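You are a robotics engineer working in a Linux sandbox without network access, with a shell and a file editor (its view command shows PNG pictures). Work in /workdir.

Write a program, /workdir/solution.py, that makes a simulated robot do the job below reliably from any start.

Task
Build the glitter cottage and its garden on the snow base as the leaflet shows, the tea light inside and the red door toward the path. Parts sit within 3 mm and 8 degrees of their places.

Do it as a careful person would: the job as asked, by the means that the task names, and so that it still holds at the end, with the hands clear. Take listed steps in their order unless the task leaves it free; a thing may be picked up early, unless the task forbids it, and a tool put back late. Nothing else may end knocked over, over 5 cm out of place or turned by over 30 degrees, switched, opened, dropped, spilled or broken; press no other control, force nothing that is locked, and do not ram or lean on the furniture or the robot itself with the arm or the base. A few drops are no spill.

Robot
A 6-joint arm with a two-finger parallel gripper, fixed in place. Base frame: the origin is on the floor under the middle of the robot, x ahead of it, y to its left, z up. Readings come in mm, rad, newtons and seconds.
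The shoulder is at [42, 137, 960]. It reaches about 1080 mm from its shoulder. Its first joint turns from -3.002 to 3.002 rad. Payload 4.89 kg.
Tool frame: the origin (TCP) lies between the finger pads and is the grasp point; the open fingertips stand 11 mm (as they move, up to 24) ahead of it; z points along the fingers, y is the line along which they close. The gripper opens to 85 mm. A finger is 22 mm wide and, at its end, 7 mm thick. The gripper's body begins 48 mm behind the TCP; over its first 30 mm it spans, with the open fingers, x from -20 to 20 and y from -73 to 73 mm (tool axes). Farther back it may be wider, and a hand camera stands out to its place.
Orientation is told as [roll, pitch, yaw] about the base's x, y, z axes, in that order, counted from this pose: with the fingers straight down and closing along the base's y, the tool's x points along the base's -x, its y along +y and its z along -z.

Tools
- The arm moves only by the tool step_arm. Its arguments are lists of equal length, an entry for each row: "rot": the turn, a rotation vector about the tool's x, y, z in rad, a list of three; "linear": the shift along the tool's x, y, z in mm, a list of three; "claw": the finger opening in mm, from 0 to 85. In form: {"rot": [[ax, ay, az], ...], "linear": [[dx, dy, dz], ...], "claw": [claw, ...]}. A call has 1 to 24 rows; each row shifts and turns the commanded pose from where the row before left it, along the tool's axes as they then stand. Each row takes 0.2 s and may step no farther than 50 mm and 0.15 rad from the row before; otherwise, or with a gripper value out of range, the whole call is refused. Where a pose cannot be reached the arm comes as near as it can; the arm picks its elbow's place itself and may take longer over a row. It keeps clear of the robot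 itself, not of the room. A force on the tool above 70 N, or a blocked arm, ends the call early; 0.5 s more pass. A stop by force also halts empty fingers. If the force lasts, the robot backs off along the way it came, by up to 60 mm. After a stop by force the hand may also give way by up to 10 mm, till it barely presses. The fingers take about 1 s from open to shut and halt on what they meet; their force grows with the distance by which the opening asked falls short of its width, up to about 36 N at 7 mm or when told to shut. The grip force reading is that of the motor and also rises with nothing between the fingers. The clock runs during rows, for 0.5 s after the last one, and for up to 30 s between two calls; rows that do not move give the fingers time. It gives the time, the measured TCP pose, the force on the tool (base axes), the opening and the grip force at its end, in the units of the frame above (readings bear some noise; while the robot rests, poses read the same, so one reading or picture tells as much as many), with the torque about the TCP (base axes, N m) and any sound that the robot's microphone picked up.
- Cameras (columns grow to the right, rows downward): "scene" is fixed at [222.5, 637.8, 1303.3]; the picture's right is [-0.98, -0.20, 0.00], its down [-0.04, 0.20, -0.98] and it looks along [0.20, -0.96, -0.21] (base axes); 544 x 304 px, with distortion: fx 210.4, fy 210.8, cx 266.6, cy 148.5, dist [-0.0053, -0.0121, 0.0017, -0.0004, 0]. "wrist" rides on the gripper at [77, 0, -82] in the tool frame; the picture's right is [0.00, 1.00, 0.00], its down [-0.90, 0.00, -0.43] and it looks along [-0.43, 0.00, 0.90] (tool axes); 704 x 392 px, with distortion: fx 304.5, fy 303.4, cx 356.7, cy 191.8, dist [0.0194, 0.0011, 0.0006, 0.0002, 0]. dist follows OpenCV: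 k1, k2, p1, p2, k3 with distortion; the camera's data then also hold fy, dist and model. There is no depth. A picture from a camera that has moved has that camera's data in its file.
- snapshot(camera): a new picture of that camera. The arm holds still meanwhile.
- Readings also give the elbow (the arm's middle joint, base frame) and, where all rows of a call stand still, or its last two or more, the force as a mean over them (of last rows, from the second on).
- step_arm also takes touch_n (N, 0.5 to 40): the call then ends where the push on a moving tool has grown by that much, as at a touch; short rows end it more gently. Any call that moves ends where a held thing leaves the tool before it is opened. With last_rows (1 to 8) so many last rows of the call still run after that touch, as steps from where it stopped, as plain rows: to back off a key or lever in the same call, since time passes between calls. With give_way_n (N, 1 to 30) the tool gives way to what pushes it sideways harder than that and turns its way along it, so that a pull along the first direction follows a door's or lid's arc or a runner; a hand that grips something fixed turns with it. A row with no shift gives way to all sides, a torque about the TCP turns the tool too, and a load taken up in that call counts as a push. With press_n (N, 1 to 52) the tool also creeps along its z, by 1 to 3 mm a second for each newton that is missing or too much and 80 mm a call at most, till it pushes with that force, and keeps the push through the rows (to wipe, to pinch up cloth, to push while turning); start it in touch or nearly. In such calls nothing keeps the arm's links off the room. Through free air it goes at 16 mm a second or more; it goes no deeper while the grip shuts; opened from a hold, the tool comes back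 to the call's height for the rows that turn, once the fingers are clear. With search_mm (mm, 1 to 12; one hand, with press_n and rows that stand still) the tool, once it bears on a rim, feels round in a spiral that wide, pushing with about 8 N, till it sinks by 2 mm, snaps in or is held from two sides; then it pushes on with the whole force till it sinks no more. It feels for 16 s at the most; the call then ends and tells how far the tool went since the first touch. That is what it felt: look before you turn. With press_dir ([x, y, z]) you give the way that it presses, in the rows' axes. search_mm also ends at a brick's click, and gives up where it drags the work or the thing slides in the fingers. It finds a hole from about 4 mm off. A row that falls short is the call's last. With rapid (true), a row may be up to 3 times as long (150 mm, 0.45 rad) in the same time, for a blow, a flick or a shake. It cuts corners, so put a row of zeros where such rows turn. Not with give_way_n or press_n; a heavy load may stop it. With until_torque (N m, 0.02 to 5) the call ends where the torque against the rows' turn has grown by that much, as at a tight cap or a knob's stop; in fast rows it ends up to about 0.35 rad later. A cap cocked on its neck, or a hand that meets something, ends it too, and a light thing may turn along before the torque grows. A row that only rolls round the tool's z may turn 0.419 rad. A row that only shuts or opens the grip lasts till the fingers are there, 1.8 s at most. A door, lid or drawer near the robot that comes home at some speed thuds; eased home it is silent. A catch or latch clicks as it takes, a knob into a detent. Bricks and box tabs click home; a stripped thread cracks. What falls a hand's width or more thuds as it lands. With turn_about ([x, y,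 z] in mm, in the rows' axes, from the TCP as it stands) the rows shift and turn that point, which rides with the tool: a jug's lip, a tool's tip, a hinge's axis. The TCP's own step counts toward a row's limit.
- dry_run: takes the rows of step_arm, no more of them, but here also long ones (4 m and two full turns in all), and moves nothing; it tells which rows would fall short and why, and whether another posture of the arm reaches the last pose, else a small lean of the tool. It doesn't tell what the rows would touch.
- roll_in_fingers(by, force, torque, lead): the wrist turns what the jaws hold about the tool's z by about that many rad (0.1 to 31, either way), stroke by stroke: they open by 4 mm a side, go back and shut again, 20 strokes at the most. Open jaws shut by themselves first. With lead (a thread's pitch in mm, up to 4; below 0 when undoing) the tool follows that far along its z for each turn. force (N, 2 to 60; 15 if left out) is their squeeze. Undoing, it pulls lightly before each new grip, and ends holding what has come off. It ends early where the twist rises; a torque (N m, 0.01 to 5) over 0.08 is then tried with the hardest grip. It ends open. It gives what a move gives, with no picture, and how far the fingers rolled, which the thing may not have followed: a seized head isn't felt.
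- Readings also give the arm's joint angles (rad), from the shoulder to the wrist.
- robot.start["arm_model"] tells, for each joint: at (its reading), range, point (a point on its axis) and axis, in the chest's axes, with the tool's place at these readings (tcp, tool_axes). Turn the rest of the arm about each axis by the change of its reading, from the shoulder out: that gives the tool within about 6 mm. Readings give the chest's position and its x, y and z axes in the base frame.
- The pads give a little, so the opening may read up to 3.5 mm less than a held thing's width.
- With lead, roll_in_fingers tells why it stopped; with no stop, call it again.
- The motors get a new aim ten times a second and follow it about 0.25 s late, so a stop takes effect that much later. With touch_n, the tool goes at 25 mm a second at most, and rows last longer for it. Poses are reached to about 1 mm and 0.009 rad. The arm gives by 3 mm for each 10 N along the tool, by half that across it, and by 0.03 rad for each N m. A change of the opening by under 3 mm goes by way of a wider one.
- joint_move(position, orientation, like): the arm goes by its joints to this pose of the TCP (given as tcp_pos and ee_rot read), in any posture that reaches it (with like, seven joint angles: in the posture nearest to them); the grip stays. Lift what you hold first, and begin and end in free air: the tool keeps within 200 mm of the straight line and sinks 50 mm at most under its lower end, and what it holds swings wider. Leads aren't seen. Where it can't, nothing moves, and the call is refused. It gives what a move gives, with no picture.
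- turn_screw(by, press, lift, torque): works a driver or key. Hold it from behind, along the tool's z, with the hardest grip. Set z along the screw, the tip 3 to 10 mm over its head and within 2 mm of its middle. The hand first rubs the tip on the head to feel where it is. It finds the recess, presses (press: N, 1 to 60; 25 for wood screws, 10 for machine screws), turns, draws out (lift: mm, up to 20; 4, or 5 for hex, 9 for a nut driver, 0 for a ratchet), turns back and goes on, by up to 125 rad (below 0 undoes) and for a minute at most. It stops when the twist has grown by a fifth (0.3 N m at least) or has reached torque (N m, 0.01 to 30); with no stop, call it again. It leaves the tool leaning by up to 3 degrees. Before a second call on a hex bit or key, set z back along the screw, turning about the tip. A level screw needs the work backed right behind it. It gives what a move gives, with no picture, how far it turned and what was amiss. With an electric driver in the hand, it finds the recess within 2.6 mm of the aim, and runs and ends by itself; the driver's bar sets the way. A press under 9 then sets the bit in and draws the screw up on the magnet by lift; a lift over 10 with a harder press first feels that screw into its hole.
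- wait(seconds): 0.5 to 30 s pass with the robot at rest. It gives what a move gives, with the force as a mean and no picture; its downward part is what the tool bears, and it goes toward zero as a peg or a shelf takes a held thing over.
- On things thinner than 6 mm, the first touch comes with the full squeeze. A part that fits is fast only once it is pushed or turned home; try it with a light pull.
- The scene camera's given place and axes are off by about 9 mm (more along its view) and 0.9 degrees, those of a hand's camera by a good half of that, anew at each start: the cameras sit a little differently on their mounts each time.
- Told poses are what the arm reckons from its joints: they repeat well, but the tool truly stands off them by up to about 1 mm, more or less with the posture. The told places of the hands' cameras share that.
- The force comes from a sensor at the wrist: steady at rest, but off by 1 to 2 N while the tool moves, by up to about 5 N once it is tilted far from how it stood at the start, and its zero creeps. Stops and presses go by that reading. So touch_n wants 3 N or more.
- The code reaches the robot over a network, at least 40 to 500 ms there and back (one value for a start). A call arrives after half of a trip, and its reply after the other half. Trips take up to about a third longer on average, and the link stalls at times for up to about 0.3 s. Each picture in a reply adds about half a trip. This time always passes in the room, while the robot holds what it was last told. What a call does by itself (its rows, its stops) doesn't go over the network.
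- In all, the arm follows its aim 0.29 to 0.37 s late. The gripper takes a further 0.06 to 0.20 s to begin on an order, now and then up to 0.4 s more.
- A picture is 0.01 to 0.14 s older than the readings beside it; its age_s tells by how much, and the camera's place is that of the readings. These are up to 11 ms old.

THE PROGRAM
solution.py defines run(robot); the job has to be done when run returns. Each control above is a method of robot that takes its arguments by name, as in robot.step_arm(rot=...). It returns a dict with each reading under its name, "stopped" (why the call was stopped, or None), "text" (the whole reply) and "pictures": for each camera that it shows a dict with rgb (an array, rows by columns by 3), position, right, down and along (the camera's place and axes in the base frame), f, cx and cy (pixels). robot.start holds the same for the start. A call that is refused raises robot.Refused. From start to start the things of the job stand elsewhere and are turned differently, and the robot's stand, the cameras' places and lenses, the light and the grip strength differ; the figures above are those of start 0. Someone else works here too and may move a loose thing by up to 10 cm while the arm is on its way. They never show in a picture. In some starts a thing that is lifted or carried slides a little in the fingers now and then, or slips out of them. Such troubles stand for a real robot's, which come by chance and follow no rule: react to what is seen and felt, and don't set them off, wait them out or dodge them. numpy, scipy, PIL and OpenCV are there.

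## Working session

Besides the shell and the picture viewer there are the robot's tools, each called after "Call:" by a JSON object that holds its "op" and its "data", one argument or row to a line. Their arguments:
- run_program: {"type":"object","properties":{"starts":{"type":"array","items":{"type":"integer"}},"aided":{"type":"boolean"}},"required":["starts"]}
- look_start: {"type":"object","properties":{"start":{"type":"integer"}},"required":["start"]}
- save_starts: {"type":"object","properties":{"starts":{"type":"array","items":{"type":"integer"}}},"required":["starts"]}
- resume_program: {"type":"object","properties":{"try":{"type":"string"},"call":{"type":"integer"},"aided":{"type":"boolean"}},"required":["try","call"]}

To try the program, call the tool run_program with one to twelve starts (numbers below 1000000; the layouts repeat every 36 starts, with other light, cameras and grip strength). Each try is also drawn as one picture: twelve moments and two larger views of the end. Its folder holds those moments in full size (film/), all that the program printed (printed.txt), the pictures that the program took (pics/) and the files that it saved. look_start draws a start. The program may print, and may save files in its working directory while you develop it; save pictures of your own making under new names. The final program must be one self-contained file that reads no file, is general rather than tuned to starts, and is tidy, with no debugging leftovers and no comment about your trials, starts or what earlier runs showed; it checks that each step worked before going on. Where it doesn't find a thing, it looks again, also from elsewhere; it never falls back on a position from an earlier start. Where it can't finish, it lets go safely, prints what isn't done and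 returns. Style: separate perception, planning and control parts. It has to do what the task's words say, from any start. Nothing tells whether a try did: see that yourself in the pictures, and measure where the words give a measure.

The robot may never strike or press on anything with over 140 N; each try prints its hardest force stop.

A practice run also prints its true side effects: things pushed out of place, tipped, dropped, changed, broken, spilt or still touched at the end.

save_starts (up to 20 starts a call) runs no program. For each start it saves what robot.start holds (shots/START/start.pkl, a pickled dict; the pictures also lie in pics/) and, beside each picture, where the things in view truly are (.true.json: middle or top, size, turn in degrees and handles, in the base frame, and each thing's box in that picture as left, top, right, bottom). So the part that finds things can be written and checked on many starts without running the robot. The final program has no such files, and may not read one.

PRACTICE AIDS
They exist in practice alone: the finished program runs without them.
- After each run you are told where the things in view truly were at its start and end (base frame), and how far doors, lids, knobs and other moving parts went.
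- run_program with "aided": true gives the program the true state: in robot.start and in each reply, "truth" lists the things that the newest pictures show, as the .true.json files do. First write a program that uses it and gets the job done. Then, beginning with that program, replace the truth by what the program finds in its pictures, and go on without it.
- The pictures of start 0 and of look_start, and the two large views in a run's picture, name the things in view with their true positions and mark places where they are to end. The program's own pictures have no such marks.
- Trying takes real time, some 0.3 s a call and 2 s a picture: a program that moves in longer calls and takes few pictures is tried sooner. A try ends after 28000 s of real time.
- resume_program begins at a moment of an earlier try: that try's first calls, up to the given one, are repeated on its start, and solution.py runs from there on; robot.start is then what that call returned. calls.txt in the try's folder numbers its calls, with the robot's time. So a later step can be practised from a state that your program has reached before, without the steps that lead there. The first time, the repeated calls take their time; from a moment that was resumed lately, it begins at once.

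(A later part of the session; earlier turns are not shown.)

```bash
cd /workdir; cat src/37_hunt.py src/40_scene.py
```

```text
class Prospect:
    """What a view should show of known things, on a coarse grid of its pixels."""

    STEP = 4

    def __init__(self, view, things, table):
        rows, columns = np.indices(view.light.shape[:2])[:, ::self.STEP, ::self.STEP] + (self.STEP - 1) / 2
        rays = view.rays(np.c_[columns.ravel(), rows.ravel()])
        depth, _, colours = cast(things, view.eye, rays)
        depth = np.minimum(depth, (table.height - view.eye[2]) / np.minimum(rays[:, 2], -1e-3))
        self.view, self.depth, self.colours = view, depth.reshape(rows.shape), colours.reshape(rows.shape)
        self.points = view.eye + rays.reshape(*rows.shape, 3) * self.depth[..., None]
        self.cell = self.STEP * self.depth / view.focal[0]
        self.unknown = (ndimage.binary_dilation(self.colours == "paper", iterations=4)
                        | (self.colours == "table") & (table.margin(self.points) < 10))

    def coarse(self, image):
        return cv2.resize(np.float32(image), self.depth.shape[::-1], interpolation=cv2.INTER_AREA)

    def fine(self, grid):
        return cv2.resize(np.float32(grid), self.view.size, interpolation=cv2.INTER_NEAREST)

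    def novelty(self, colours):
        """For each of these colours: how much better each pixel goes with it than with what is expected there."""
        tones, expected = self.view.tones, np.maximum(self.fine(self.unknown), 0.3)
        for name in set(self.colours.ravel()):
            near = self.fine(ndimage.binary_dilation(self.colours == name))
            expected = np.maximum(expected, near * likeness(tones, name))
        return np.stack([(likeness(tones, name) - expected) * ~self.view.fingers() for name in colours])


class Hunt:
    """Finds a part that may lie any way up, by what the views show and the known things do not explain."""

    def __init__(self, part, views, others, table, floor):
        self.part, self.views, self.others, self.table, self.floor = part, views, others, table, floor
        points, normals, colours = part.solid.skin
        names, numbers, counts = np.unique(colours, return_inverse=True, return_counts=True)
        shares = np.cumsum((colours != "shade") / counts[numbers] ** 0.4)
        pick = np.searchsorted(shares, (np.arange(240) + 0.5) / 240 * shares[-1])
        self.points, self.normals, self.numbers = points[pick] - part.solid.centre, normals[pick], numbers[pick]
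        self.prospects = [Prospect(view, others, table) for view in views]
        self.maps = [prospect.novelty(names) for prospect in self.prospects]
        self.random = np.random.default_rng(0)

    def seeds(self):
        """Yields points around which the views agree on something new in the part's colours, the likeliest first."""
        axes = [np.arange(-half, half, 4) for half in self.table.half] + [np.arange(4, 130, 8)]
        grid = apply(self.table.pose, np.stack(np.meshgrid(*axes, indexing="ij"), -1))
        shares, votes = np.bincount(self.numbers, minlength=len(self.maps[0])) ** 0.3, np.zeros(grid.shape[:3])
        for view, prospect, maps in zip(self.views, self.prospects, self.maps):
            pixels = view.project(grid).reshape(len(grid), -1, 2)
            new = np.float32(np.max(np.maximum(maps, 0) * shares[:, None, None], axis=0))
            free = view.read(prospect.fine(prospect.depth), pixels) > norm(grid - view.eye).reshape(len(grid), -1) - 6
            votes += (view.read(new, pixels) * free * view.within(pixels)).reshape(votes.shape)
        votes = ndimage.gaussian_filter(votes ** 2, (2, 2, 0.5)) / (1 + axes[2] / 100)
        while votes.max() > 0.02:
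            seed = grid[np.unravel_index(votes.argmax(), votes.shape)]
            yield seed
            votes[norm((grid - seed)[..., :2]) < 55] = 0

    def clearance(self, rotations, middles):
        """How far the part is above the table, the base or the rack, for each rotation and place of its middle."""
        points = self.points @ rotations.transpose(0, 2, 1) + middles[:, None]
        return (points[..., 2] - self.floor(points)).min(1)

    def merit(self, rotations, middles, stride=1):
        """How much that is new the part explains, for each rotation and place of its middle."""
        points = self.points[::stride] @ rotations.transpose(0, 2, 1) + middles[:, None]
        normals = self.normals[::stride] @ rotations.transpose(0, 2, 1)
        total = 0.0
        for view, prospect, maps in zip(self.views, self.prospects, self.maps):
            rays, pixels = points - view.eye, view.project(points)
            columns, rows = np.moveaxis(np.clip(pixels.round().astype(int), 0, view.size - 1), -1, 0)
            distance = norm(rays)
            seen = view.within(pixels) & (distance < prospect.depth[rows // prospect.STEP, columns // prospect.STEP] + 6)
            facing = np.maximum(-(normals * rays).sum(-1) / distance, 0)
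            total += 4 * (seen * facing * maps[self.numbers[::stride], rows, columns]).mean(1) / len(self.views)
        clearance = self.clearance(rotations, middles)
        return total - 0.02 * np.maximum(-clearance - 1, 0) - 0.003 * np.maximum(clearance - 2, 0)

    def guesses(self, seed, count=6000):
        """Rotations and middles near a seed: half of them lie on a face of the part's hull, the rest anyhow."""
        random, solid = self.random, self.part.solid
        faces = Piece(solid.corners, "shade", False).planes[:, :3]
        lying = np.array([swing(unit(face + 1e-4), -UP) for face in faces[random.integers(len(faces), size=200)]])
        lying[:60 * self.part.kind.flat] = turn(np.outer(np.arange(60) % 2 - 0.5, [np.pi, 0, 0]))[:60 * self.part.kind.flat]
        lying = turn(np.outer(random.uniform(0, 2 * np.pi, count // 2), UP)) @ lying[np.arange(count // 2) % len(lying)]
        rotations = np.vstack([lying, Rotation.from_quat(random.normal(size=(count // 2, 4))).as_matrix()])
        middles = seed + random.normal(size=(count, 3)) * [1, 1, 0.3] * (4 + solid.radius / 5)
        dropped = random.random(count) < 0.75
        middles[:, 2] -= dropped * self.clearance(rotations, middles)
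        return rotations, middles

    def poses(self, seed):
        """Likely poses near a seed: the best of many guesses, each improved by ever smaller random steps."""
        rotations, middles = self.guesses(seed)
        merits = self.merit(rotations, middles, 4)
        for index, step in enumerate(8 * 0.85 ** np.arange(16)):
            best = np.argsort(-merits)[:max(6, round(64 * 0.8 ** index))]
            steps = self.random.normal(size=(len(best), 40, 6)) * (self.random.random((len(best), 40, 6)) < 0.5) * step
            steps[:, 0] = 0
            rotations = turn(steps[..., 3:].reshape(-1, 3) * 1.5 / self.part.solid.radius) @ rotations[best].repeat(40, 0)
            middles = steps[..., :3].reshape(-1, 3) + middles[best].repeat(40, 0)
            merits = self.merit(rotations, middles, 2 if index < 6 else 1)
            winners = merits.reshape(-1, 40).argmax(1) + 40 * np.arange(len(best))
            rotations, middles, merits = rotations[winners], middles[winners], merits[winners]
        return [frame(middles[i] - rotations[i] @ self.part.solid.centre, rotations[i]) for i in np.argsort(-merits)]

    def rated(self, pose):
        """A pose fitted to the pictures' edges, and how well it then goes with edges and colours."""
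        middle = frame(apply(pose, self.part.solid.centre))
        result = fit(self.part.at(pose), self.views, self.others, (4, 4, 3, 0.1, 0.1, 0.1), 4, middle)
        merit = self.merit(result.pose[None, :3, :3], apply(result.pose, self.part.solid.centre)[None])[0]
        note("   hunted", apply(result.pose, self.part.solid.centre), np.degrees(lean_of(result.pose)), result.support, result.amount, merit)  #DBG
        return result.pose, result.support + min(merit, 8 * merit)

    def best(self, seed, likely=()):
        """The best pose near a seed and its rating. The likeliest is also tried turned over, as it looks much alike."""
        poses, centre = self.poses(seed), frame(self.part.solid.centre)
        poses = [pose for index, pose in enumerate(poses) if all(gap_between(pose, other)[0] > 4 for other in poses[:index])]
        best = max((self.rated(pose) for pose in poses[:3] + list(likely)), key=lambda rated: rated[1])
        flips = [best[0] @ centre @ frame(rotation=turn(axis * np.pi)) @ inverse(centre) for axis in np.eye(3)]
        return max([best] + [self.rated(pose) for pose in flips[:3 * self.part.kind.flat]], key=lambda rated: rated[1])


# =============================================================================
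# Perception: what is where
# =============================================================================

# How far a thing may be off its known pose: along and around the axes of a pivot.
ROUND_ON_TABLE = (4, 4, 0.4, 0.002, 0.002, 0.001)
FLAT_ON_TABLE = (4, 4, 0.4, 0.002, 0.002, 0.05)
IN_GROOVE = (4, 1.2, 0.4, 0.03, 0.003, 0.015)
IN_SEAT = (0.5, 0.5, 3, 0.03, 0.03, 0.01)
ON_GABLES = (2, 2, 2, 0.03, 0.03, 0.04)
FALLEN = (4, 4, 0.1, 0.003, 0.003, 0.05)


@dataclass(eq=False)
class Part(Thing):
    """A part of the kit. It is loose, stands in the rack or the base (its holder), or is held."""
    kind: Kind = None
    holder: Thing = None
    seat: Seat = None
    nose_seen: bool = False
    failed_grips: list = field(default_factory=list)

    @property
    def standing(self):
        """Whether it is the right way up, and in a groove or slot if it needs one."""
        return lean_of(self.pose) < 0.2 and (self.holder is not None or not self.kind.flat)

    def forget(self):
        self.pose, self.holder, self.seat, self.nose_seen = None, None, None, False

    @property
    def home(self):
        """Whether it sits all the way down in a seat."""
        if not self.seat:
            return False
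        offset = apply(inverse(self.holder.pose @ self.seat.pose), self.centre) - self.solid.centre
        return norm(offset[:2]) < 2.8 and offset[2] < (4.2 if self.kind.round else 2.8)

    @property
    def faceless(self):
        """Whether it has a front that has not been seen yet."""
        return self.kind is SNOWMAN and not self.nose_seen

    @property
    def groove(self):
        """The frame of the floor of the rack's groove under it; None if it is not in the rack."""
        if self.holder is None or self.seat:
            return None
        x, y, _ = apply(inverse(self.holder.pose), self.centre)
        return self.holder.pose @ frame((x, min(GROOVES, key=lambda groove: abs(groove - y)), RACK_FLOOR))

    @property
    def rest(self):
        """The pose at which it is gripped: a plate that leans in a groove comes square between the pads."""
        groove = self.groove
        if groove is None:
            return self.pose
        local = inverse(groove) @ self.pose
        local = frame(rotation=swing(local[:3, 1], [0, np.sign(local[1, 1]), 0])) @ local
        return groove @ shifted(local, [0, -local[1, 3], 0])

    @property
    def play(self):
        """How far it may be off its pose, and the pivot for that."""
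        if self.seat:
            return ON_GABLES if self.kind is ROOF else IN_SEAT, self.pose
        if self.holder is not None:
            return IN_GROOVE, self.groove
        if self.standing:
            return ROUND_ON_TABLE if self.kind.round else FLAT_ON_TABLE, self.pose
        return FALLEN, frame(self.centre)


class Grasp:
    """A part in the hand, and how it sits there by the pictures taken since it last slid."""

    SLIDING = (4, 0.6, 4, 0.01, 0.15, 0.01)

    def __init__(self, part, grip, hand):
        self.part, self.grip = part, grip
        self.pivot = frame(apply(inverse(grip.pose), grip.middle))
        self.first = self.anchor = self.offset_of(inverse(hand) @ part.rest) * [1, 0, 1, 0, 1, 0]
        self.readings = []
        self.jammed = False

    def pose_at(self, offset):
        return self.pivot @ nudge(offset) @ inverse(self.grip.pose @ self.pivot)

    def offset_of(self, pose):
        return as_six(inverse(self.pivot) @ pose @ self.grip.pose @ self.pivot)

    @property
    def offset(self):
        return np.median(self.readings, axis=0) if self.readings else self.anchor

    @property
    def pose(self):
        """The part's pose in the tool frame."""
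        return self.pose_at(self.offset)

    @property
    def actual(self):
        """The grip as it is, rather than as it was meant."""
        return replace(self.grip, pose=inverse(self.pose), middle=apply(inverse(self.pose), self.pivot[:3, 3]))

    @property
    def firm(self):
        """Whether the part has slid too little to need a new grip."""
        slide = self.anchor - self.first
        return norm(slide[:3]) < 7.5 and abs(slide[4]) < 0.15

    def shift_by(self, shift):
        """Notes that the part sits elsewhere by this shift, in the tool frame."""
        self.anchor, self.readings = self.offset + np.r_[shift, 0, 0, 0], []

    def fitted(self, view, others, offset, spread, reach):
        result = fit(self.part.at(view.hand @ self.pose_at(offset)), [view], others, spread, reach, view.hand @ self.pivot)
        return result.support, self.offset_of(inverse(view.hand) @ result.pose)

    def slide_seen(self, view, others):
        """The offset to which the view shows the part to have slid, or None."""
        if self.part.kind.flat and not self.grip.edgewise:
            pivot = self.actual.middle * [1, 0, 1]
            slide, gain = slide_of_plate(view, self.part.at(view.hand @ self.pose), pivot)
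            note("  rim", slide[::2], gain)  #DBG
            return self.offset_of(self.pose @ frame(pivot) @ nudge(slide) @ frame(-pivot)) if gain > 3.5 else None
        kept = self.fitted(view, others, self.offset, np.array(self.grip.play) / 2, 1)[0]
        down = -view.hand[2, :3] * [1, 0, 1]
        starts = [self.offset + np.r_[drop * down, 0, tilt, 0] for drop in (0, 7, 14, 21) for tilt in (0, 0.25, -0.25)]
        spread = np.maximum(self.SLIDING, self.grip.play)
        support, slid = max((self.fitted(view, others, start, spread, 6) for start in starts[:1 if kept > 0.5 else None]),
                            key=lambda result: result[0])
        moved = norm(apply(self.pose_at(slid), self.part.solid.corners) - apply(self.pose, self.part.solid.corners)).max()
        note("  kept", kept, "slid", support, moved)  #DBG
        return slid if moved > 1.5 and support > max(kept + 0.12, 0.45) else None

    def measure(self, view, others, clean, lifted=True):
        """Takes in a view, which counts for the pose only if it is clean or shows a slide. Gives the support."""
        slid = self.slide_seen(view, others) if lifted else None
        if slid is not None:
            note("  SLID", (slid - self.first) * [1, 1, 1, 1e3, 1e3, 1e3])  #DBG
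            self.anchor, self.readings = slid, []
        support, offset = self.fitted(view, others, self.anchor, self.grip.play, 2)
        note("  held", offset * [1, 1, 1, 1e3, 1e3, 1e3], support)  #DBG
< truncated lines 273-279 >
...and all that is on it, as last seen."""

    def __init__(self):
        self.table = None
        self.base = Thing("snow base", base_shape())
        self.rack = Thing("rack", rack_shape())
        self.leaflet = Thing("leaflet", leaflet_shape())
        self.parts = [Part(seat.kind.name, seat.kind.solid, kind=seat.kind) for seat in LEAFLET_ORDER]
        self.doubted = set()    # the kinds of part that were missed at their places

    def things(self, *but):
        return [thing for thing in [self.base, self.rack, self.leaflet] + self.parts
                if thing.pose is not None and thing not in but]

    def riders(self, holder):
        return [part for part in self.parts if part.holder is holder]

    def is_filled(self, seat):
        return any(part.seat is seat and part.home for part in self.parts)

    def on_base(self, part):
        return (abs(apply(inverse(self.base.pose) @ part.pose, part.solid.probes)[:, :2]) < self.base.solid.high[:2] - 4).all(1).any()

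    def move(self, thing, pose):
        """Notes a thing's new pose; what stands on it goes along."""
        for part in self.riders(thing):
            part.pose = pose @ inverse(thing.pose) @ part.pose
        thing.pose = pose

    def assembly(self, thing, pose):
        """A thing and its riders as they would stand with the thing at this pose."""
        return [thing.at(pose)] + [part.at(pose @ inverse(thing.pose) @ part.pose) for part in self.riders(thing)]

    def fit_at(self, thing, pose, views, spread, reach, pivot=None):
        """Fits a thing from a guessed pose, with its riders along."""
        others = self.things(thing, *self.riders(thing)) + self.assembly(thing, pose)[1:]
        return fit(thing.at(pose), views, others, spread, reach, pivot)

    def refit(self, thing, views, reach=6.0):
        """Brings a thing's pose up to date if the views show it near there, and tells whether they do."""
        if isinstance(thing, Part):
            (spread, pivot), least = thing.play, 0.3 if thing.seat else 0.45
        else:
            spread, pivot, least = (2, 2, 0.5, 0.002, 0.002, 0.02), None, 0.6 if thing is self.base else 0.45
        result = self.fit_at(thing, thing.pose, views, spread, reach, pivot)
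        note("  refit", thing.name, off(thing.pose, result.pose), result.support, result.amount)  #DBG
        if result.support > least:
            self.move(thing, result.pose)
        return result.support > least

    def align(self, pose, views):
        """If the views show the base near this pose, notes that and shifts each by the little that it is off."""
        fits = [self.fit_at(self.base, pose, [view], (2, 2, 0.5, 0.002, 0.002, 0.004), 5) for view in views]
        note("base", [round(float(f.support), 2) for f in fits], pose[:3, 3])  #DBG
        if np.average([result.support for result in fits], weights=[result.amount + 1 for result in fits]) < 0.68:
            return False
        self.move(self.base, pose)
        for view, result in zip(views, fits):
            if result.support > 0.6:
                view.hand = pose @ inverse(result.pose) @ view.hand
        return True

    def find_base(self, search, rise=0.5):
        base, views = self.base, search.views
        for guess in itertools.islice(search.candidates(self.assembly(base, frame(UP * BASE_HEIGHT)), turns(72), 300), 2):
            fits = [self.fit_at(base, guess @ upright(0, 0, BASE_HEIGHT, yaw), views, (10, 10, rise, 0.002, 0.002, 0.1), 10)
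                    for yaw in turns(2)]
            if self.align(max(fits, key=lambda result: result.support).pose, views):
                return True
        return False

    def base_in(self, view):
        """Where one view shows the bare base, even if the camera's told place is well off."""
        guesses = Search([view], self.table).candidates([self.base.at(frame(UP * BASE_HEIGHT))], [yaw_of(self.base.pose)], 300)
        poses = [self.base.pose] + [raised(guess, BASE_HEIGHT) for guess in itertools.islice(guesses, 1)]
        fits = [fit(self.base.at(pose), [view], [], (10, 10, 10, 0.02, 0.02, 0.05), 14) for pose in poses]
        return max(fits, key=lambda result: result.support).pose

    def find_leaflet(self, search):
        yaws = self.table.yaw + np.linspace(-0.6, 0.6, 25)
        for guess in itertools.islice(search.candidates([self.leaflet.at(np.eye(4))], yaws), 1):
            self.leaflet.pose = self.fit_at(self.leaflet, guess, search.views, (8, 8, 1, 0.002, 0.004, 0.05), 12).pose
            note("leaflet", self.leaflet.pose[:3, 3], agreement(self.leaflet, search.views, self.things()))  #DBG
            return agreement(self.leaflet, search.views, self.things())[0] > 0.2
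        return False

    def find_rack(self, search):
        """The rack's rails look alike, so of its likely places the one counts that also explains its plates."""
        rack, views = self.rack, search.views
        yaws = turns(36, np.pi) + self.table.yaw - np.pi
        guess = next(search.candidates([rack.at(np.eye(4))], yaws), None)
        if guess is None:
            return False
        plates = [part for part in self.parts if part.kind.flat and part.pose is None]
        starts = [guess @ frame((0, slip, 0)) for slip in range(-24, 25, 8)] + [rack.pose] * (rack.pose is not None)
        fits = [fit(rack.at(start), views[:3], self.things(rack), FLAT_ON_TABLE, 6) for start in starts]
        tried, best = [], (0.5, rack.pose, None)
        for result in sorted(fits, key=lambda result: -result.support):
            if len(tried) < 3 and all(gap_between(result.pose, pose)[0] > 3 for pose in tried):
                tried.append(result.pose)
                rack.pose = result.pose
                merit = self.find_plates(views)
                result = fit(rack, views[:3], self.things(), FLAT_ON_TABLE, 2)
                note("rack", result.pose[:2, 3], result.support, merit)  #DBG
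                if result.support + merit > best[0]:
                    best = result.support + merit, result.pose, [part.pose for part in plates]
                for part in plates:
                    part.pose = part.holder = None
        rack.pose = best[1]
        for part, pose in zip(plates, best[2] or ()):
            part.pose, part.holder = pose, None if pose is None else rack
        return best[2] is not None

    def find_plates(self, views):
        """Tells which plate stands in which groove of the rack; gives the sum of their supports."""
        total = 0.0
        for groove in GROOVES:
            place = self.rack.pose @ frame((0, groove, RACK_FLOOR))
            missing = {part.kind: part for part in self.parts if part.kind.flat and part.pose is None}
            guesses = [(part, place @ upright(0, 0, 0, yaw))
                       for part in missing.values() for yaw in turns(2 // part.kind.alike)]
            merits = [np.prod(agreement(part.at(pose), views, self.things()))
                      + 4 * np.prod(agreement(part.at(pose), views, self.things(), ["red", "pane"]))
                      for part, pose in guesses]
            if guesses and max(merits) > 0:
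                part, pose = guesses[np.argmax(merits)]
                result = self.fit_at(part, pose, views, IN_GROOVE, 5)
                if result.support > 0.45:
                    part.pose, part.holder = result.pose, self.rack
                    total += result.support
        return total

    def find_loose(self, part, search):
        best, floor = None, 0.75
        for guess in itertools.islice(search.candidates([part.at(np.eye(4))], [0] if part.kind.round else turns(24, np.pi)), 4):
            result = self.fit_at(part, guess, search.views, ROUND_ON_TABLE if part.kind.round else FLAT_ON_TABLE, 5)
            match, area = agreement(part.at(result.pose), search.views, self.things())
            merit = result.support + min(match, 0.3)
            note("  loose", part.name, result.pose[:2, 3], result.support, match, area)  #DBG
            if merit > floor and match > 0.05 and area > 100:
                best, floor = result.pose, merit
            if floor > 1.05:
                break
        part.pose = best

    def verify(self, part, views, close=False):
        """Forgets a part unless the views show it where it was, or show too little to tell. Close views also measure it."""
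        result = fit(part, views, self.things(), part.play[0], 2.5, part.play[1])
        match, shift = agreement(part, views, self.things())[0], norm(part.at(result.pose).centre - part.centre)
        note("  shows", part.name, result.support, result.amount, match, off(part.pose, result.pose))  #DBG
        if result.amount > 40 and (result.support < 0.4 or match < 0.12 or shift > 6):
            part.forget()
        elif close and result.amount > 100:
            part.pose = result.pose

    def find_all(self, views, held=None):
        """Finds the large things and the standing parts afresh. Tells whether the large things were all there."""
        for part in self.parts:
            if part is not held and part.pose is not None and not part.seat and (part.standing or part.kind in self.doubted):
                part.forget()
        if not self.find_base(Search(views, self.table)):
            return False
        for part in self.parts[::-1]:
            if part is not held and part.pose is not None:
                self.verify(part, views)
        search = Search(views, self.table)
        search.explain(self.things(self.rack, self.leaflet, held))
        for thing, find in ((self.leaflet, self.find_leaflet), (self.rack, self.find_rack)):
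            if not find(search):
                return False
            search.explain([thing] + self.riders(thing))
        for kind in (ROOF, TEA_LIGHT, SNOWMAN, CREAM_TREE, GREEN_TREE, LANTERN):
            for part in self.parts:
                if part.kind is kind and part.pose is None:
                    self.find_loose(part, search)
                    search.explain([part] if part.pose is not None else [])
        self.table.learn_walls(self.rack, [thing for thing in self.things(self.leaflet, held) if lean_of(thing.pose) < 0.2])
        return True

    def free_seats(self, kind):
        return [seat for seat in LEAFLET_ORDER if seat.kind is kind and all(part.seat is not seat for part in self.parts)]

    def find_fallen(self, part, seed, views):
        """Looks for a part, any way up, in close views of a point. Tells whether it is there."""
        seats = [self.base.pose @ seat.pose for seat in self.free_seats(part.kind)]
        pose, rating = self.hunt(part, views).best(seed, [pose for pose in seats if norm((pose[:3, 3] - seed)[:2]) < 50])
        note("  fallen", part.name, part.at(pose).centre, np.degrees(lean_of(pose)), rating)  #DBG
        if rating > 0.6:
            part.pose = pose
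            self.find_support(part)
        return rating > 0.6

    def find_support(self, part):
        """Works out whether a part has come to rest in a seat, in a groove or on the level, and poses it so."""
        kind, centre = part.kind, part.centre
        for seat, yaw in itertools.product(self.free_seats(kind), turns(kind.alike)):
            seated = part.at(spun(self.base.pose @ seat.pose, yaw))
            if norm((seated.centre - centre)[:2]) < 5 and gap_between(seated.pose, part.pose)[1] < 0.15 and not part.faceless:
                part.holder, part.seat = self.base, seat
                return
        rotation, local = part.pose[:3, :3], apply(inverse(self.rack.pose), part.corners)
        foot = local[local[:, 2].argmin()]
        if (kind.flat and abs(rotation[:, 1] @ self.rack.pose[:3, 1]) > 0.99 and foot[2] < RACK_FLOOR + 4
                and abs(foot[0]) < 75 and min(abs(foot[1] - groove) for groove in GROOVES) < 4):
            part.holder = self.rack
            return
        axis = rotation[:, 1 if kind.flat else 2]
        if abs(axis[2]) > np.cos(0.05 if kind.flat else 0.12):
            rotation = swing(axis * np.sign(axis[2]), UP) @ rotation
        elif kind.round:
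            rotation = rotation @ turn(UP * wrap(np.arctan2(rotation[2, 1], rotation[2, 0]), 2 * np.pi / kind.sides))
        part.pose = frame(centre - rotation @ kind.solid.centre, rotation)
        probes = apply(part.pose, kind.solid.probes)
        clearance = (probes[:, 2] - self.floor(probes)).min()
        if abs(clearance) < 3:
            part.pose = raised(part.pose, -clearance)

    def floor(self, points):
        """The height of the table, the base or the rack's floor under points."""
        heights = np.full(points.shape[:-1], self.table.height)
        for thing, top in ((self.base, 0), (self.rack, RACK_FLOOR)):
            inside = (abs(apply(inverse(thing.pose), points)[..., :2]) < thing.solid.high[:2] - 2).all(-1)
            heights[inside] = thing.pose[2, 3] + top
        return heights

    def hunt(self, part, views):
        return Hunt(part, views, self.things(part), self.table, self.floor)

    def changed(self, view):
        """Whether, near the hand, the view shows something on the bare table, or bare table in a thing's stead."""
        prospect = Prospect(view, self.things(), self.table)
        points, bare = prospect.points, prospect.colours == "table"
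        covered = ~bare & (prospect.colours != "shade")
        green = likeness(prospect.coarse(view.tones), "table")
        odd = np.where(bare, (ndimage.distance_transform_edt(bare) * prospect.cell > 10) & (green < 0.1),
                       (ndimage.distance_transform_edt(covered) * prospect.cell > 7) & (green > 0.6))
        odd &= (norm((points - view.hand[:3, 3])[..., :2]) < 140) & (self.table.margin(points) > 25) & ~prospect.unknown
        odd = ndimage.binary_opening(odd & (prospect.coarse(view.fingers(12)) == 0), np.ones((2, 2)))
        note("  odd", (prospect.cell[odd] ** 2).sum())  #DBG
        return (prospect.cell[odd] ** 2).sum() > 150

    def find_nose(self, snowman, views):
        """Turns the snowman's pose to where the pictures show its nose; tells how sure that is."""
        yaws = turns(120)
        nose = np.array([(0, -reach, 37) for reach in (11.5, 12.5, 13.5, 14.5)])
        points = np.vstack([apply(snowman.pose @ upright(0, 0, 0, yaw), nose) for yaw in yaws])
        score = np.zeros(len(points))
        for view in views:
            pixels, clear = in_sight(view, points)
            distance = norm(points - view.eye)
            depth, _, colour = cast(self.things(), view.eye, unit(points - view.eye))
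            clear &= (depth > distance) | (colour == "carrot")
            tones = view.read(view.tones, pixels[None])[0]
            score += clear * (likeness(tones, "carrot") - 0.1) * (view.focal[0] / distance) ** 2
        score = ndimage.gaussian_filter1d(score.reshape(len(yaws), -1).mean(1), 1.5, mode="wrap")
        snowman.pose = snowman.pose @ upright(0, 0, 0, yaws[score.argmax()])
        note("nose", np.degrees(yaw_of(snowman.pose)), score.max())  #DBG
        return score.max()
```

```bash
cd /workdir; cat src/55_plan.py src/60_task.py
```

```text
class Motion:
    """Chooses viewpoints and ways that the arm can reach and that keep clear of everything."""

    AMPLE = 25.0
    FLAT_GAIN = 4.0     # the heights of the table, the base and the rack are so much surer than other places

    def __init__(self, kinematics, scene):
        self.kinematics, self.scene = kinematics, scene
        self.brush = 0.0    # by how much the hand's generous shape may overlap light things, when there is no other way

    def arm_spheres(self, poses):
        """Centres of spheres of 50 mm radius that cover the wrist and the forearm."""
        links = self.kinematics.solve(poses)[2]
        centre, wrist, elbow, tool = links["centre"], links["wrist"], links["elbow"], poses[:, :3, 2]
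        corner = centre - self.kinematics.wrist_link * links["link"]
        return np.stack([centre + 60 * tool, centre, centre - 25 * tool, (centre + corner) / 2, corner,
                         corner - 25 * links["link"], (corner + wrist) / 2, wrist, wrist - 8 * links["lateral"]]
                        + [wrist + share * (elbow - wrist) for share in (0.15, 0.3, 0.5, 0.75, 1)], 1)

    def room(self, poses, bodies, obstacles):
        """For each pose of the hand, how near the arm and the bodies on it (solid, pose in hand) come to anything."""
        poses = np.asarray(poses).reshape(-1, 4, 4)
        spheres = self.arm_spheres(poses)
        room = np.minimum(self.AMPLE, self.scene.table.wall_room(spheres).min(1) - 50)
        for thing in obstacles:
            near = norm(spheres - thing.centre) < thing.solid.radius + 50 + self.AMPLE
            if near.any():
                np.minimum.at(room, near.nonzero()[0], thing.solid.distance(apply(inverse(thing.pose), spheres[near])) - 50)
        for solid, place in bodies:
            placed = poses @ place
            corners = solid.corners @ placed[:, :3, :3].transpose(0, 2, 1) + placed[:, None, :3, 3]
            room = np.minimum(room, self.scene.table.wall_room(corners).min(1))
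            room = np.minimum(room, self.FLAT_GAIN * (corners[..., 2].min(1) - self.scene.table.height))
            low, high = corners.min(1) - self.AMPLE, corners.max(1) + self.AMPLE
            for thing in obstacles:
                probes, back = apply(thing.pose, thing.solid.probes), inverse(thing.pose)
                flat = thing.solid in (self.scene.base.solid, self.scene.rack.solid)
                near = (low < probes.max(0)).all(1) & (high > probes.min(0)).all(1) & (room > 0)
                for index in near.nonzero()[0]:
                    inside = probes[((probes > low[index]) & (probes < high[index])).all(1)]
                    gap = min(solid.distance(apply(inverse(placed[index]), inside)).min(initial=self.AMPLE),
                              thing.solid.distance(apply(back, corners[index])).min())
                    room[index] = min(room[index], self.FLAT_GAIN * gap if flat else gap + self.brush)
        return room

    def bodies(self, opening, held=None):
        """The hand, and the held part as (part, its pose in the hand)."""
        return [(hand_shape(round(opening)), np.eye(4))] + ([(held[0].solid, held[1])] if held else [])

    def passable(self, poses, bodies, obstacles, margin):
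        if not self.kinematics.reachable(poses, 3).all():
            return False
        turning = abs(np.diff(self.kinematics.solve(poses)[0], axis=0))
        return turning.max(initial=0) < 1 and (self.room(poses, bodies, obstacles) > margin).all()

    def exits(self, pose, bodies, obstacles, level):
        """Yields ways from a pose up to where the hand and its load are above a level."""
        lowest = min(apply(pose @ place, solid.corners)[:, 2].min() for solid, place in bodies)
        needed = max(0.0, level - lowest)
        margin = np.clip(self.room(pose, bodies, obstacles)[0] - 2, 0.5, 8)
        inward = unit((self.kinematics.origin - pose[:3, 3]) * [1, 1, 0])
        middle = unit((self.scene.table.point(-1.3, 0) - pose[:3, 3]) * [1, 1, 0])
        pulls = [0 * UP] + [way * length for length in (30, 70, 130, 220) for way in (inward, middle)]
        for extra, pull in itertools.product((0, 70), pulls):
            for share in (0.7, 0.35, 0.0) if pull.any() and needed else (0.0,):
                bend, end = raised(pose, share * needed), shifted(pose, UP * (needed + extra) + pull)
                way = [pose] + (line_of_poses(pose, bend, 20) if share else []) + line_of_poses(bend, end, 20)
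                if self.passable(way[1:], bodies, obstacles, margin):
                    yield way
                    break

    def crossings(self, start, goal, loaded):
        """Yields level ways between two poses; with a load also detours, and only such as stay over the table."""
        sweep = self.kinematics.sweep(start, goal, 30)
        if not loaded:
            yield sweep
            return
        table, side = self.scene.table, unit(np.cross(UP, goal[:3, 3] - start[:3, 3]))
        least = min(70, table.margin(np.array([start[:3, 3], goal[:3, 3]])).min() - 5)
        for detour, way in itertools.product((0, 40, -40, 80, -80, 130, -130), (line_of_poses(start, goal, 30), sweep)):
            shares = np.linspace(0, 1, len(way) + 1)[1:]
            bulges = detour * np.minimum(1, 3 * np.minimum(shares, 1 - shares))
            corners = [start] + [shifted(pose, side * bulge) for pose, bulge in zip(way, bulges)]
            poses = [pose for a, b in zip(corners, corners[1:]) for pose in line_of_poses(a, b, 20, 0.13)]
            if table.margin(np.array(poses)[:, :3, 3]).min() > least:
                yield poses

    def route_above(self, level, start, goal, bodies, obstacles, tries, margin):
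        """Poses that lead up from the start, across above a level, and down to the goal; or None."""
        outs, ins = (self.exits(pose, bodies, obstacles, level) for pose in (start, goal))
        ways_out, ways_in = [], []
        for _ in range(tries):
            ways_out += itertools.islice(outs, 1)
            ways_in += itertools.islice(ins, 1)
            pairs = [(out, back) for out in ways_out[-1:] for back in ways_in] + [
                (out, back) for out in ways_out[:-1] for back in ways_in[-1:]]
            for out, back in pairs:
                ends = self.room([out[-1], back[-1]], bodies, obstacles) - 2
                for crossing in self.crossings(out[-1], back[-1], len(bodies) > 1):
                    away = norm(np.array(crossing)[:, None, :3, 3] - [out[-1][:3, 3], back[-1][:3, 3]])
                    if self.passable(crossing, bodies, obstacles, np.minimum(margin, (ends + away / 8).min(1))):
                        return out[1:] + out[-1:] + crossing + back[::-1]
        return None

    def route(self, start, goal, opening, held=None):
        """Poses that lead from start to goal: over the top of everything, or with a load as low as is safe; or None."""
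        bodies, obstacles = self.bodies(opening, held), self.scene.things(*([held[0]] if held else []))
        top = self.scene.table.height + HOUSE_HEIGHT + 20
        if held:
            top = max([top - 70] + [part.corners[:, 2].max() + 20 for part in obstacles if isinstance(part, Part)])
        for level in [*np.arange(self.scene.table.height + 30, top - 10, 20)] * bool(held) + [top]:
            route = self.route_above(level, start, goal, bodies, obstacles, 14 if level == top else 1, 15)
            if route:
                return route
        return None

    def viewpoints(self, target, distances, tilts, mount, headroom):
        """Reachable, clear poses of the empty hand from which the camera looks at a target."""
        poses, hand, table = [], hand_shape(WIDE_OPEN), self.scene.table
        for distance, tilt, azimuth, roll in itertools.product(distances, tilts, turns(12) + table.yaw, turns(8)):
            sight = heading(azimuth) * np.sin(tilt) - UP * np.cos(tilt)
            rotation = turn(sight * roll) @ hand_rotation(azimuth, tilt - CAMERA_SLANT)
            pose = frame(target - sight * distance - rotation @ mount[:3, 3], rotation)
            if rotation[2, 2] < -0.62 and apply(pose, hand.corners)[:, 2].min() > table.height + headroom:
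                poses.append(pose)
        poses = np.reshape(poses, (-1, 4, 4))
        poses = poses[self.comfortable(poses, 15)]
        return poses[self.room(poses, self.bodies(WIDE_OPEN), self.scene.things()) >= self.AMPLE]

    def overlook(self, eye, target, mount):
        """The hand's pose with the camera at eye, or as near to it as the arm gets, looking at the target."""
        for _ in range(30):
            sight = target - eye
            yaw = self.scene.table.yaw + np.clip(wrap(np.arctan2(sight[1], sight[0]) - self.scene.table.yaw), -0.6, 0.6)
            rotation = hand_rotation(yaw, np.arctan2(sight @ heading(yaw), -sight[2]) - CAMERA_SLANT)
            pose = frame(eye - rotation @ mount[:3, 3], rotation)
            if self.comfortable(pose, 15)[0]:
                break
            eye = eye + 15 * unit((self.kinematics.origin - eye) * [1, 1, 0.3])
        return pose

    def comfortable(self, poses, spare=5.0):
        """Whether poses are reached with something to spare in every joint."""
        joints = self.kinematics.solve(poses)[0]
        return self.kinematics.reachable(poses, spare) & (abs(joints[:, 5]) < 2.85) & (abs(joints[:, 4] - np.pi / 2) < 1.1)

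    def strain(self, hands, shape, rises, obstacles, spare=5.0):
        """For poses of the hand, and the ways up from them: a cost for tight reach and room; inf where it fails."""
        hands = np.asarray(hands)
        lifted = [hands.copy() for _ in rises]
        cost = np.zeros(len(hands))
        for poses, rise in zip(lifted, rises):
            poses[:, :3, 3] += rise * way_up(hands)
            cost[~self.comfortable(poses, spare)] = np.inf
        for poses in lifted:
            live = np.isfinite(cost)
            if live.any():
                room = self.room(poses[live], [(shape, np.eye(4))], obstacles)
                reach = self.kinematics.solve(poses[live])[1]
                cost[live] = np.maximum(cost[live], np.where(room > 2, 8 / np.maximum(room, 1) + 3 / reach, np.inf))
        return cost


@dataclass(eq=False)
class Place:
    """A pose at which a part can be taken or let go."""
    pose: np.ndarray
    alike: int = 1          # in how many turns about its own z the part may be put here
    depth: float = 0.0      # how far it goes down in guides
    holder: Thing = None
    seat: Seat = None
    after: "Place" = None   # where it tips to when let go
    cost: float = 0.0
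    strains: dict = field(default_factory=dict)


@dataclass
class Transfer:
    """A part, how it is gripped, and the place and the pose that it is taken to."""
    part: Part
    grip: Grip
    place: Place
    goal: np.ndarray
    cost: float


def overhead(solid, pose, grip):
    """How far above a grip the fingertips are clear of the thing."""
    return max(45.0, apply(pose, solid.corners)[:, 2].max() - apply(pose, grip.middle)[2] + 17)


def resting(solid, rotation, spot):
    """The pose with this rotation in which a solid's middle is over a spot and its lowest corner as high."""
    corners = solid.corners @ rotation.T
    return frame(spot - np.r_[(rotation @ solid.centre)[:2], corners[:, 2].min()], rotation)


class Errand:
    """Plans the transfers of one part among given obstacles."""

    def __init__(self, motion, part, obstacles, spare=5.0):
        self.motion, self.scene, self.spare = motion, motion.scene, spare
        self.part, self.kind, self.obstacles = part, part.kind, obstacles

    def strain(self, place, row):
        """What each grip of a row costs at a place."""
        grip = row[0]
        if grip not in place.strains:
            top = max(overhead(self.kind.solid, place.pose, grip), place.depth + 30)
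            place.strains[grip] = self.motion.strain([place.pose @ turn.pose for turn in row], hand_shape(
                grip.ajar, round(grip.width)), (0, 20, top), self.obstacles, self.spare)
        return place.strains[grip]

    def along(self, row, taking, place):
        """The cheapest transfer to a place by a grip of this row, each of which costs so much to take."""
        steps = np.arange(0, len(row), len(row) // place.alike)
        costs = taking[:, None] + self.strain(place, row)[(np.arange(len(row))[:, None] + steps) % len(row)]
        index, step = np.unravel_index(costs.argmin(), costs.shape)
        goal = spun(place.pose, turns(len(row))[steps[step]])
        return Transfer(self.part, row[index], place, goal, costs.min() + place.cost)

    def between(self, source, place):
        """The cheapest transfer from one place to another, or None."""
        best, ceiling = None, np.inf
        for row in self.kind.rows:
            costs = np.array([grip.cost + 2 * self.part.failed_grips.count(grip) for grip in row])
            if costs.min() + place.cost + 0.7 < ceiling and (row[0].precise or not place.seat):
                costs += self.strain(source, row)
                if np.isfinite(costs).any():
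                    transfer = self.along(row, costs, place)
                    if transfer.cost < ceiling:
                        best, ceiling = transfer, transfer.cost
        return best

    def seat_place(self, seat):
        base = self.scene.base
        return Place(base.pose @ seat.pose, self.kind.alike, seat.depth, base, seat)

    def spots(self, avoid=(), count=8):
        """Roomy spots on the table that the arm reaches with ease, the best first, each with a cost."""
        table = self.scene.table
        spots = np.array([table.point(*shares) for shares in itertools.product(np.linspace(-1, 1, 27), np.linspace(-1, 1, 37))])
        room = np.min([thing.solid.distance(apply(inverse(thing.pose), spots + UP * rise)) - 50 * (thing in avoid)
                       for thing in self.obstacles + list(avoid) for rise in (6, 22)], axis=0)
        room = np.minimum(room, table.margin(spots) - 35) - norm(self.kind.solid.high - self.kind.solid.low) / 2 * 0.8
        far = norm((spots - self.motion.kinematics.origin)[:, :2])
        costs = np.where(room > 8, 25 / np.clip(room, 8, 80), np.inf) + (
            np.maximum(far - 820, 0) + np.maximum(520 - far, 0) + np.maximum(170 - table.wall_room(spots), 0)) / 100
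        costs += norm(spots - self.part.centre) / 1500
        for _ in range(count):
            best = costs.argmin()
            if np.isfinite(costs[best]):
                yield spots[best], costs[best]
                costs[norm(spots - spots[best]) < 55] = np.inf

    def stops(self, avoid=()):
        """Places on the way to a seat, in three tiers: upright, half way up, and lying as the part lies now."""
        kind, solid, rack = self.kind, self.kind.solid, self.scene.rack
        spots, tiers = list(self.spots(avoid)), ([], [], [])
        if kind.flat:
            for groove, tier in itertools.product(GROOVES if rack.pose is not None else (), (0, 1)):
                corner_first = turn([0, tier * np.pi / 2 + 0.04, 0])
                pose = rack.pose @ resting(solid, corner_first, np.array([0, groove, RACK_FLOOR]))
                if self.part.at(raised(pose, 10)).gap([thing for thing in self.obstacles if thing is not rack], 10) > 6:
                    tiers[tier].append(Place(pose, 2, RACK_GROOVE_DEPTH, rack))
        else:
            for spot, cost in spots:
                standing = Place(upright(*spot, yaw_of(self.scene.base.pose)), kind.sides, cost=cost)
                tiers[0].append(standing)
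                tiers[1].extend(Place(resting(solid, turn(UP * yaw) @ turn([0, 0.5, 0]), spot), kind.sides,
                                      after=standing, cost=cost) for yaw in turns(8) if kind in (TEA_LIGHT, ROOF))
        rotation = self.part.pose[:3, :3]
        axis = 1 if kind.flat else np.argmax(abs(rotation[2]))
        level = swing(rotation[:, axis] * np.sign(rotation[2, axis]), UP) @ rotation
        if not self.part.standing:
            tiers[2].extend(Place(resting(solid, turn(UP * yaw) @ level, spot), cost=cost)
                            for spot, cost in spots[:3] for yaw in turns(8))
        return tiers

    def direct(self, seat):
        """The transfer straight to the seat, or None."""
        return None if self.part.faceless else self.between(Place(self.part.rest), self.seat_place(seat))

    def staged(self, seat):
        """The first of several transfers that end at the seat, or None."""
        here, goal, tiers = Place(self.part.rest), self.seat_place(seat), self.stops()

        @lru_cache(maxsize=None)
        def leads_on(place, tier):
            return bool(self.between(place.after or place, goal)) or any(
                self.between(place.after or place, stop) and leads_on(stop, lower)
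                for lower in range(tier) for stop in tiers[lower])

        for tier, stops in enumerate(tiers):
            for transfer in sorted(filter(None, (self.between(here, stop) for stop in stops)), key=lambda t: t.cost):
                if leads_on(transfer.place, tier):
                    return transfer
        return None

    def aside(self, avoid):
        """A transfer to anywhere away from these things, or None."""
        here = Place(self.part.rest)
        for stops in self.stops(avoid):
            transfers = list(filter(None, (self.between(here, stop) for stop in stops)))
            if transfers:
                return min(transfers, key=lambda transfer: transfer.cost)
        return None

    def held(self, grip, seat=None):
        """A transfer of the part as it is held: to the seat if one is given, else to any stop; or None."""
        row = [grip.spun(yaw) for yaw in turns(self.kind.sides)]
        taking = np.where(np.arange(len(row)) == 0, 0, np.inf)
        anyhow = (Place(resting(self.kind.solid, turn(UP * yaw) @ self.part.pose[:3, :3], spot))
                  for spot, _ in self.spots() for yaw in turns(8))
        places = [self.seat_place(seat)] if seat else itertools.chain(*self.stops(), anyhow)
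        return next((transfer for transfer in (self.along(row, taking, place) for place in places)
                     if np.isfinite(transfer.cost)), None)


@dataclass
class Slide:
    """The base or the rack, how it is gripped, and the pose that it is slid to."""
    thing: Thing
    grip: Grip
    goal: np.ndarray
    blockers: list


class Planner:
    """Chooses what to move next, and where to."""

    def __init__(self, motion):
        self.motion, self.scene = motion, motion.scene

    def errand(self, part, *ignored, spare=5.0):
        return Errand(self.motion, part, self.scene.things(part, *ignored), spare)

    def direct(self, parts, seat):
        return min(filter(None, (self.errand(part).direct(seat) for part in parts)), key=lambda t: t.cost, default=None)

    def staged(self, parts, seat):
        return next(filter(None, (self.errand(part).staged(seat) for part in parts)), None)

    def unblocking(self, parts, seat):
        """A transfer that takes a loose neighbour out of the way of a part or its seat, or None."""
        for part in parts:
            ends = [part, part.at(self.scene.base.pose @ seat.pose)]
            loose = [other for other in self.scene.parts if other.pose is not None and not other.home and other is not part]
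            near = sorted(loose, key=lambda other: other.gap(ends))[:4]
            for count in range(1, len(near) + 1):
                errand = self.errand(part, *near[:count])
                if errand.direct(seat) or errand.staged(seat):
                    return next(filter(None, (self.errand(other).aside(ends) for other in near[:count][::-1])), None)
        return None

    def slide_to(self, thing, goal):
        """How the base or the rack is slid to a goal, once the loose parts in its way are gone; or None."""
        scene, riders = self.scene, self.scene.riders(thing)
        way = [thing.at(pose) for pose in line_of_poses(thing.pose, goal, 12, 0.08)]
        others = scene.things(thing, *riders)
        blockers = [other for other in others if other.gap(way, 10) < min(6.0, other.gap([thing], 10) - 1)]
        if scene.table.margin(goal[:3, 3]) < 65 or any(not isinstance(part, Part) or part.holder for part in blockers):
            return None
        grips = BASE_GRIPS if thing is scene.base else RACK_GRIPS
        costs = np.zeros(len(grips))
        for pose in (thing.pose, goal):
            obstacles = scene.assembly(thing, pose)[1:] + [other for other in others if other not in blockers]
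            costs += [self.motion.strain([pose @ grip.pose], hand_shape(grip.ajar), (0, 25, 50), obstacles)[0] for grip in grips]
        return Slide(thing, grips[costs.argmin()], goal, blockers) if np.isfinite(costs.min()) else None

    def slide_till(self, thing, home, wanted, distances, yaws, modest):
        """The slide that takes the base or the rack least far from home, so that wanted(its pose) holds; or None."""
        moves = [(distance + 150 * abs(yaw) + 200 * (distance > modest), distance, angle, yaw) for distance in distances
                 for angle in np.linspace(np.pi / 2, 3 * np.pi / 2, 9)[:9 if distance else 1] for yaw in yaws]
        best, ceiling = None, np.inf
        for cost, distance, angle, yaw in sorted(moves):
            goal = spun(shifted(home, distance * heading(self.scene.table.yaw + angle)), yaw)
            slide = cost < ceiling and wanted(goal) and self.slide_to(thing, goal)
            if slide and cost + 50 * len(slide.blockers) < ceiling:
                best, ceiling = slide, cost + 50 * len(slide.blockers)
        return best

    def seats_in_reach(self, base_pose, spare):
        """Whether, with the base there, the hand gets to each seat once the seats before it are taken."""
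        scene = self.scene
        seated = [Part(seat.kind.name, seat.kind.solid, base_pose @ seat.pose, seat.kind) for seat in LEAFLET_ORDER]
        for crowded, (index, seat) in itertools.product((False, True), enumerate(LEAFLET_ORDER)):
            obstacles = [scene.base.at(base_pose), scene.leaflet] + seated[:index] if crowded else []
            errand, place = Errand(self.motion, seated[index], obstacles, spare), Place(seated[index].pose, depth=seat.depth)
            if not any(np.isfinite(errand.strain(place, row)).any() for row in seat.kind.rows if row[0].precise):
                return False
        return True

    def plates_in_reach(self, rack_pose, spare):
        """Whether, with the rack there, the plates that stand in it can go straight to their seats, each in its turn."""
        scene, rack = self.scene, self.scene.rack
        waiting = dict(zip(scene.riders(rack), scene.assembly(rack, rack_pose)[1:]))

        def in_reach(part, seat):
            others = [plate for other, plate in waiting.items() if other is not part]
            errand = Errand(self.motion, part, [scene.leaflet, rack.at(rack_pose)] + others, spare)
            return errand.between(Place(rack_pose @ inverse(rack.pose) @ part.rest), errand.seat_place(seat))

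        for seat in filter(lambda seat: not scene.is_filled(seat), LEAFLET_ORDER):
            parts = [part for part in waiting if part.kind is seat.kind and part.standing]
            taken = next((part for part in parts if in_reach(part, seat)), None)
            if parts and not taken:
                return False
            waiting.pop(taken, None)
        return True

    def base_slide(self, home):
        """A slide that brings all seats within reach; None if they are, or if there is none."""
        base = self.scene.base
        if self.seats_in_reach(base.pose, 9):
            return None
        return self.slide_till(base, home, lambda pose: self.seats_in_reach(pose, 13), (0, 15, 25, 35, 44, 60, 80),
                               np.radians((0, 7, -7, 14, -14, 21, -21)), modest=45)

    def rack_slide(self, home):
        """A slide that brings all plates within reach; None if they are, or if there is none."""
        rack = self.scene.rack
        if self.plates_in_reach(rack.pose, 5):
            return None
        return self.slide_till(rack, home, lambda pose: self.plates_in_reach(pose, 9), range(0, 150, 15),
                               np.radians((0, 8, -8, 16, -16, 25, -25)), modest=100)
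```

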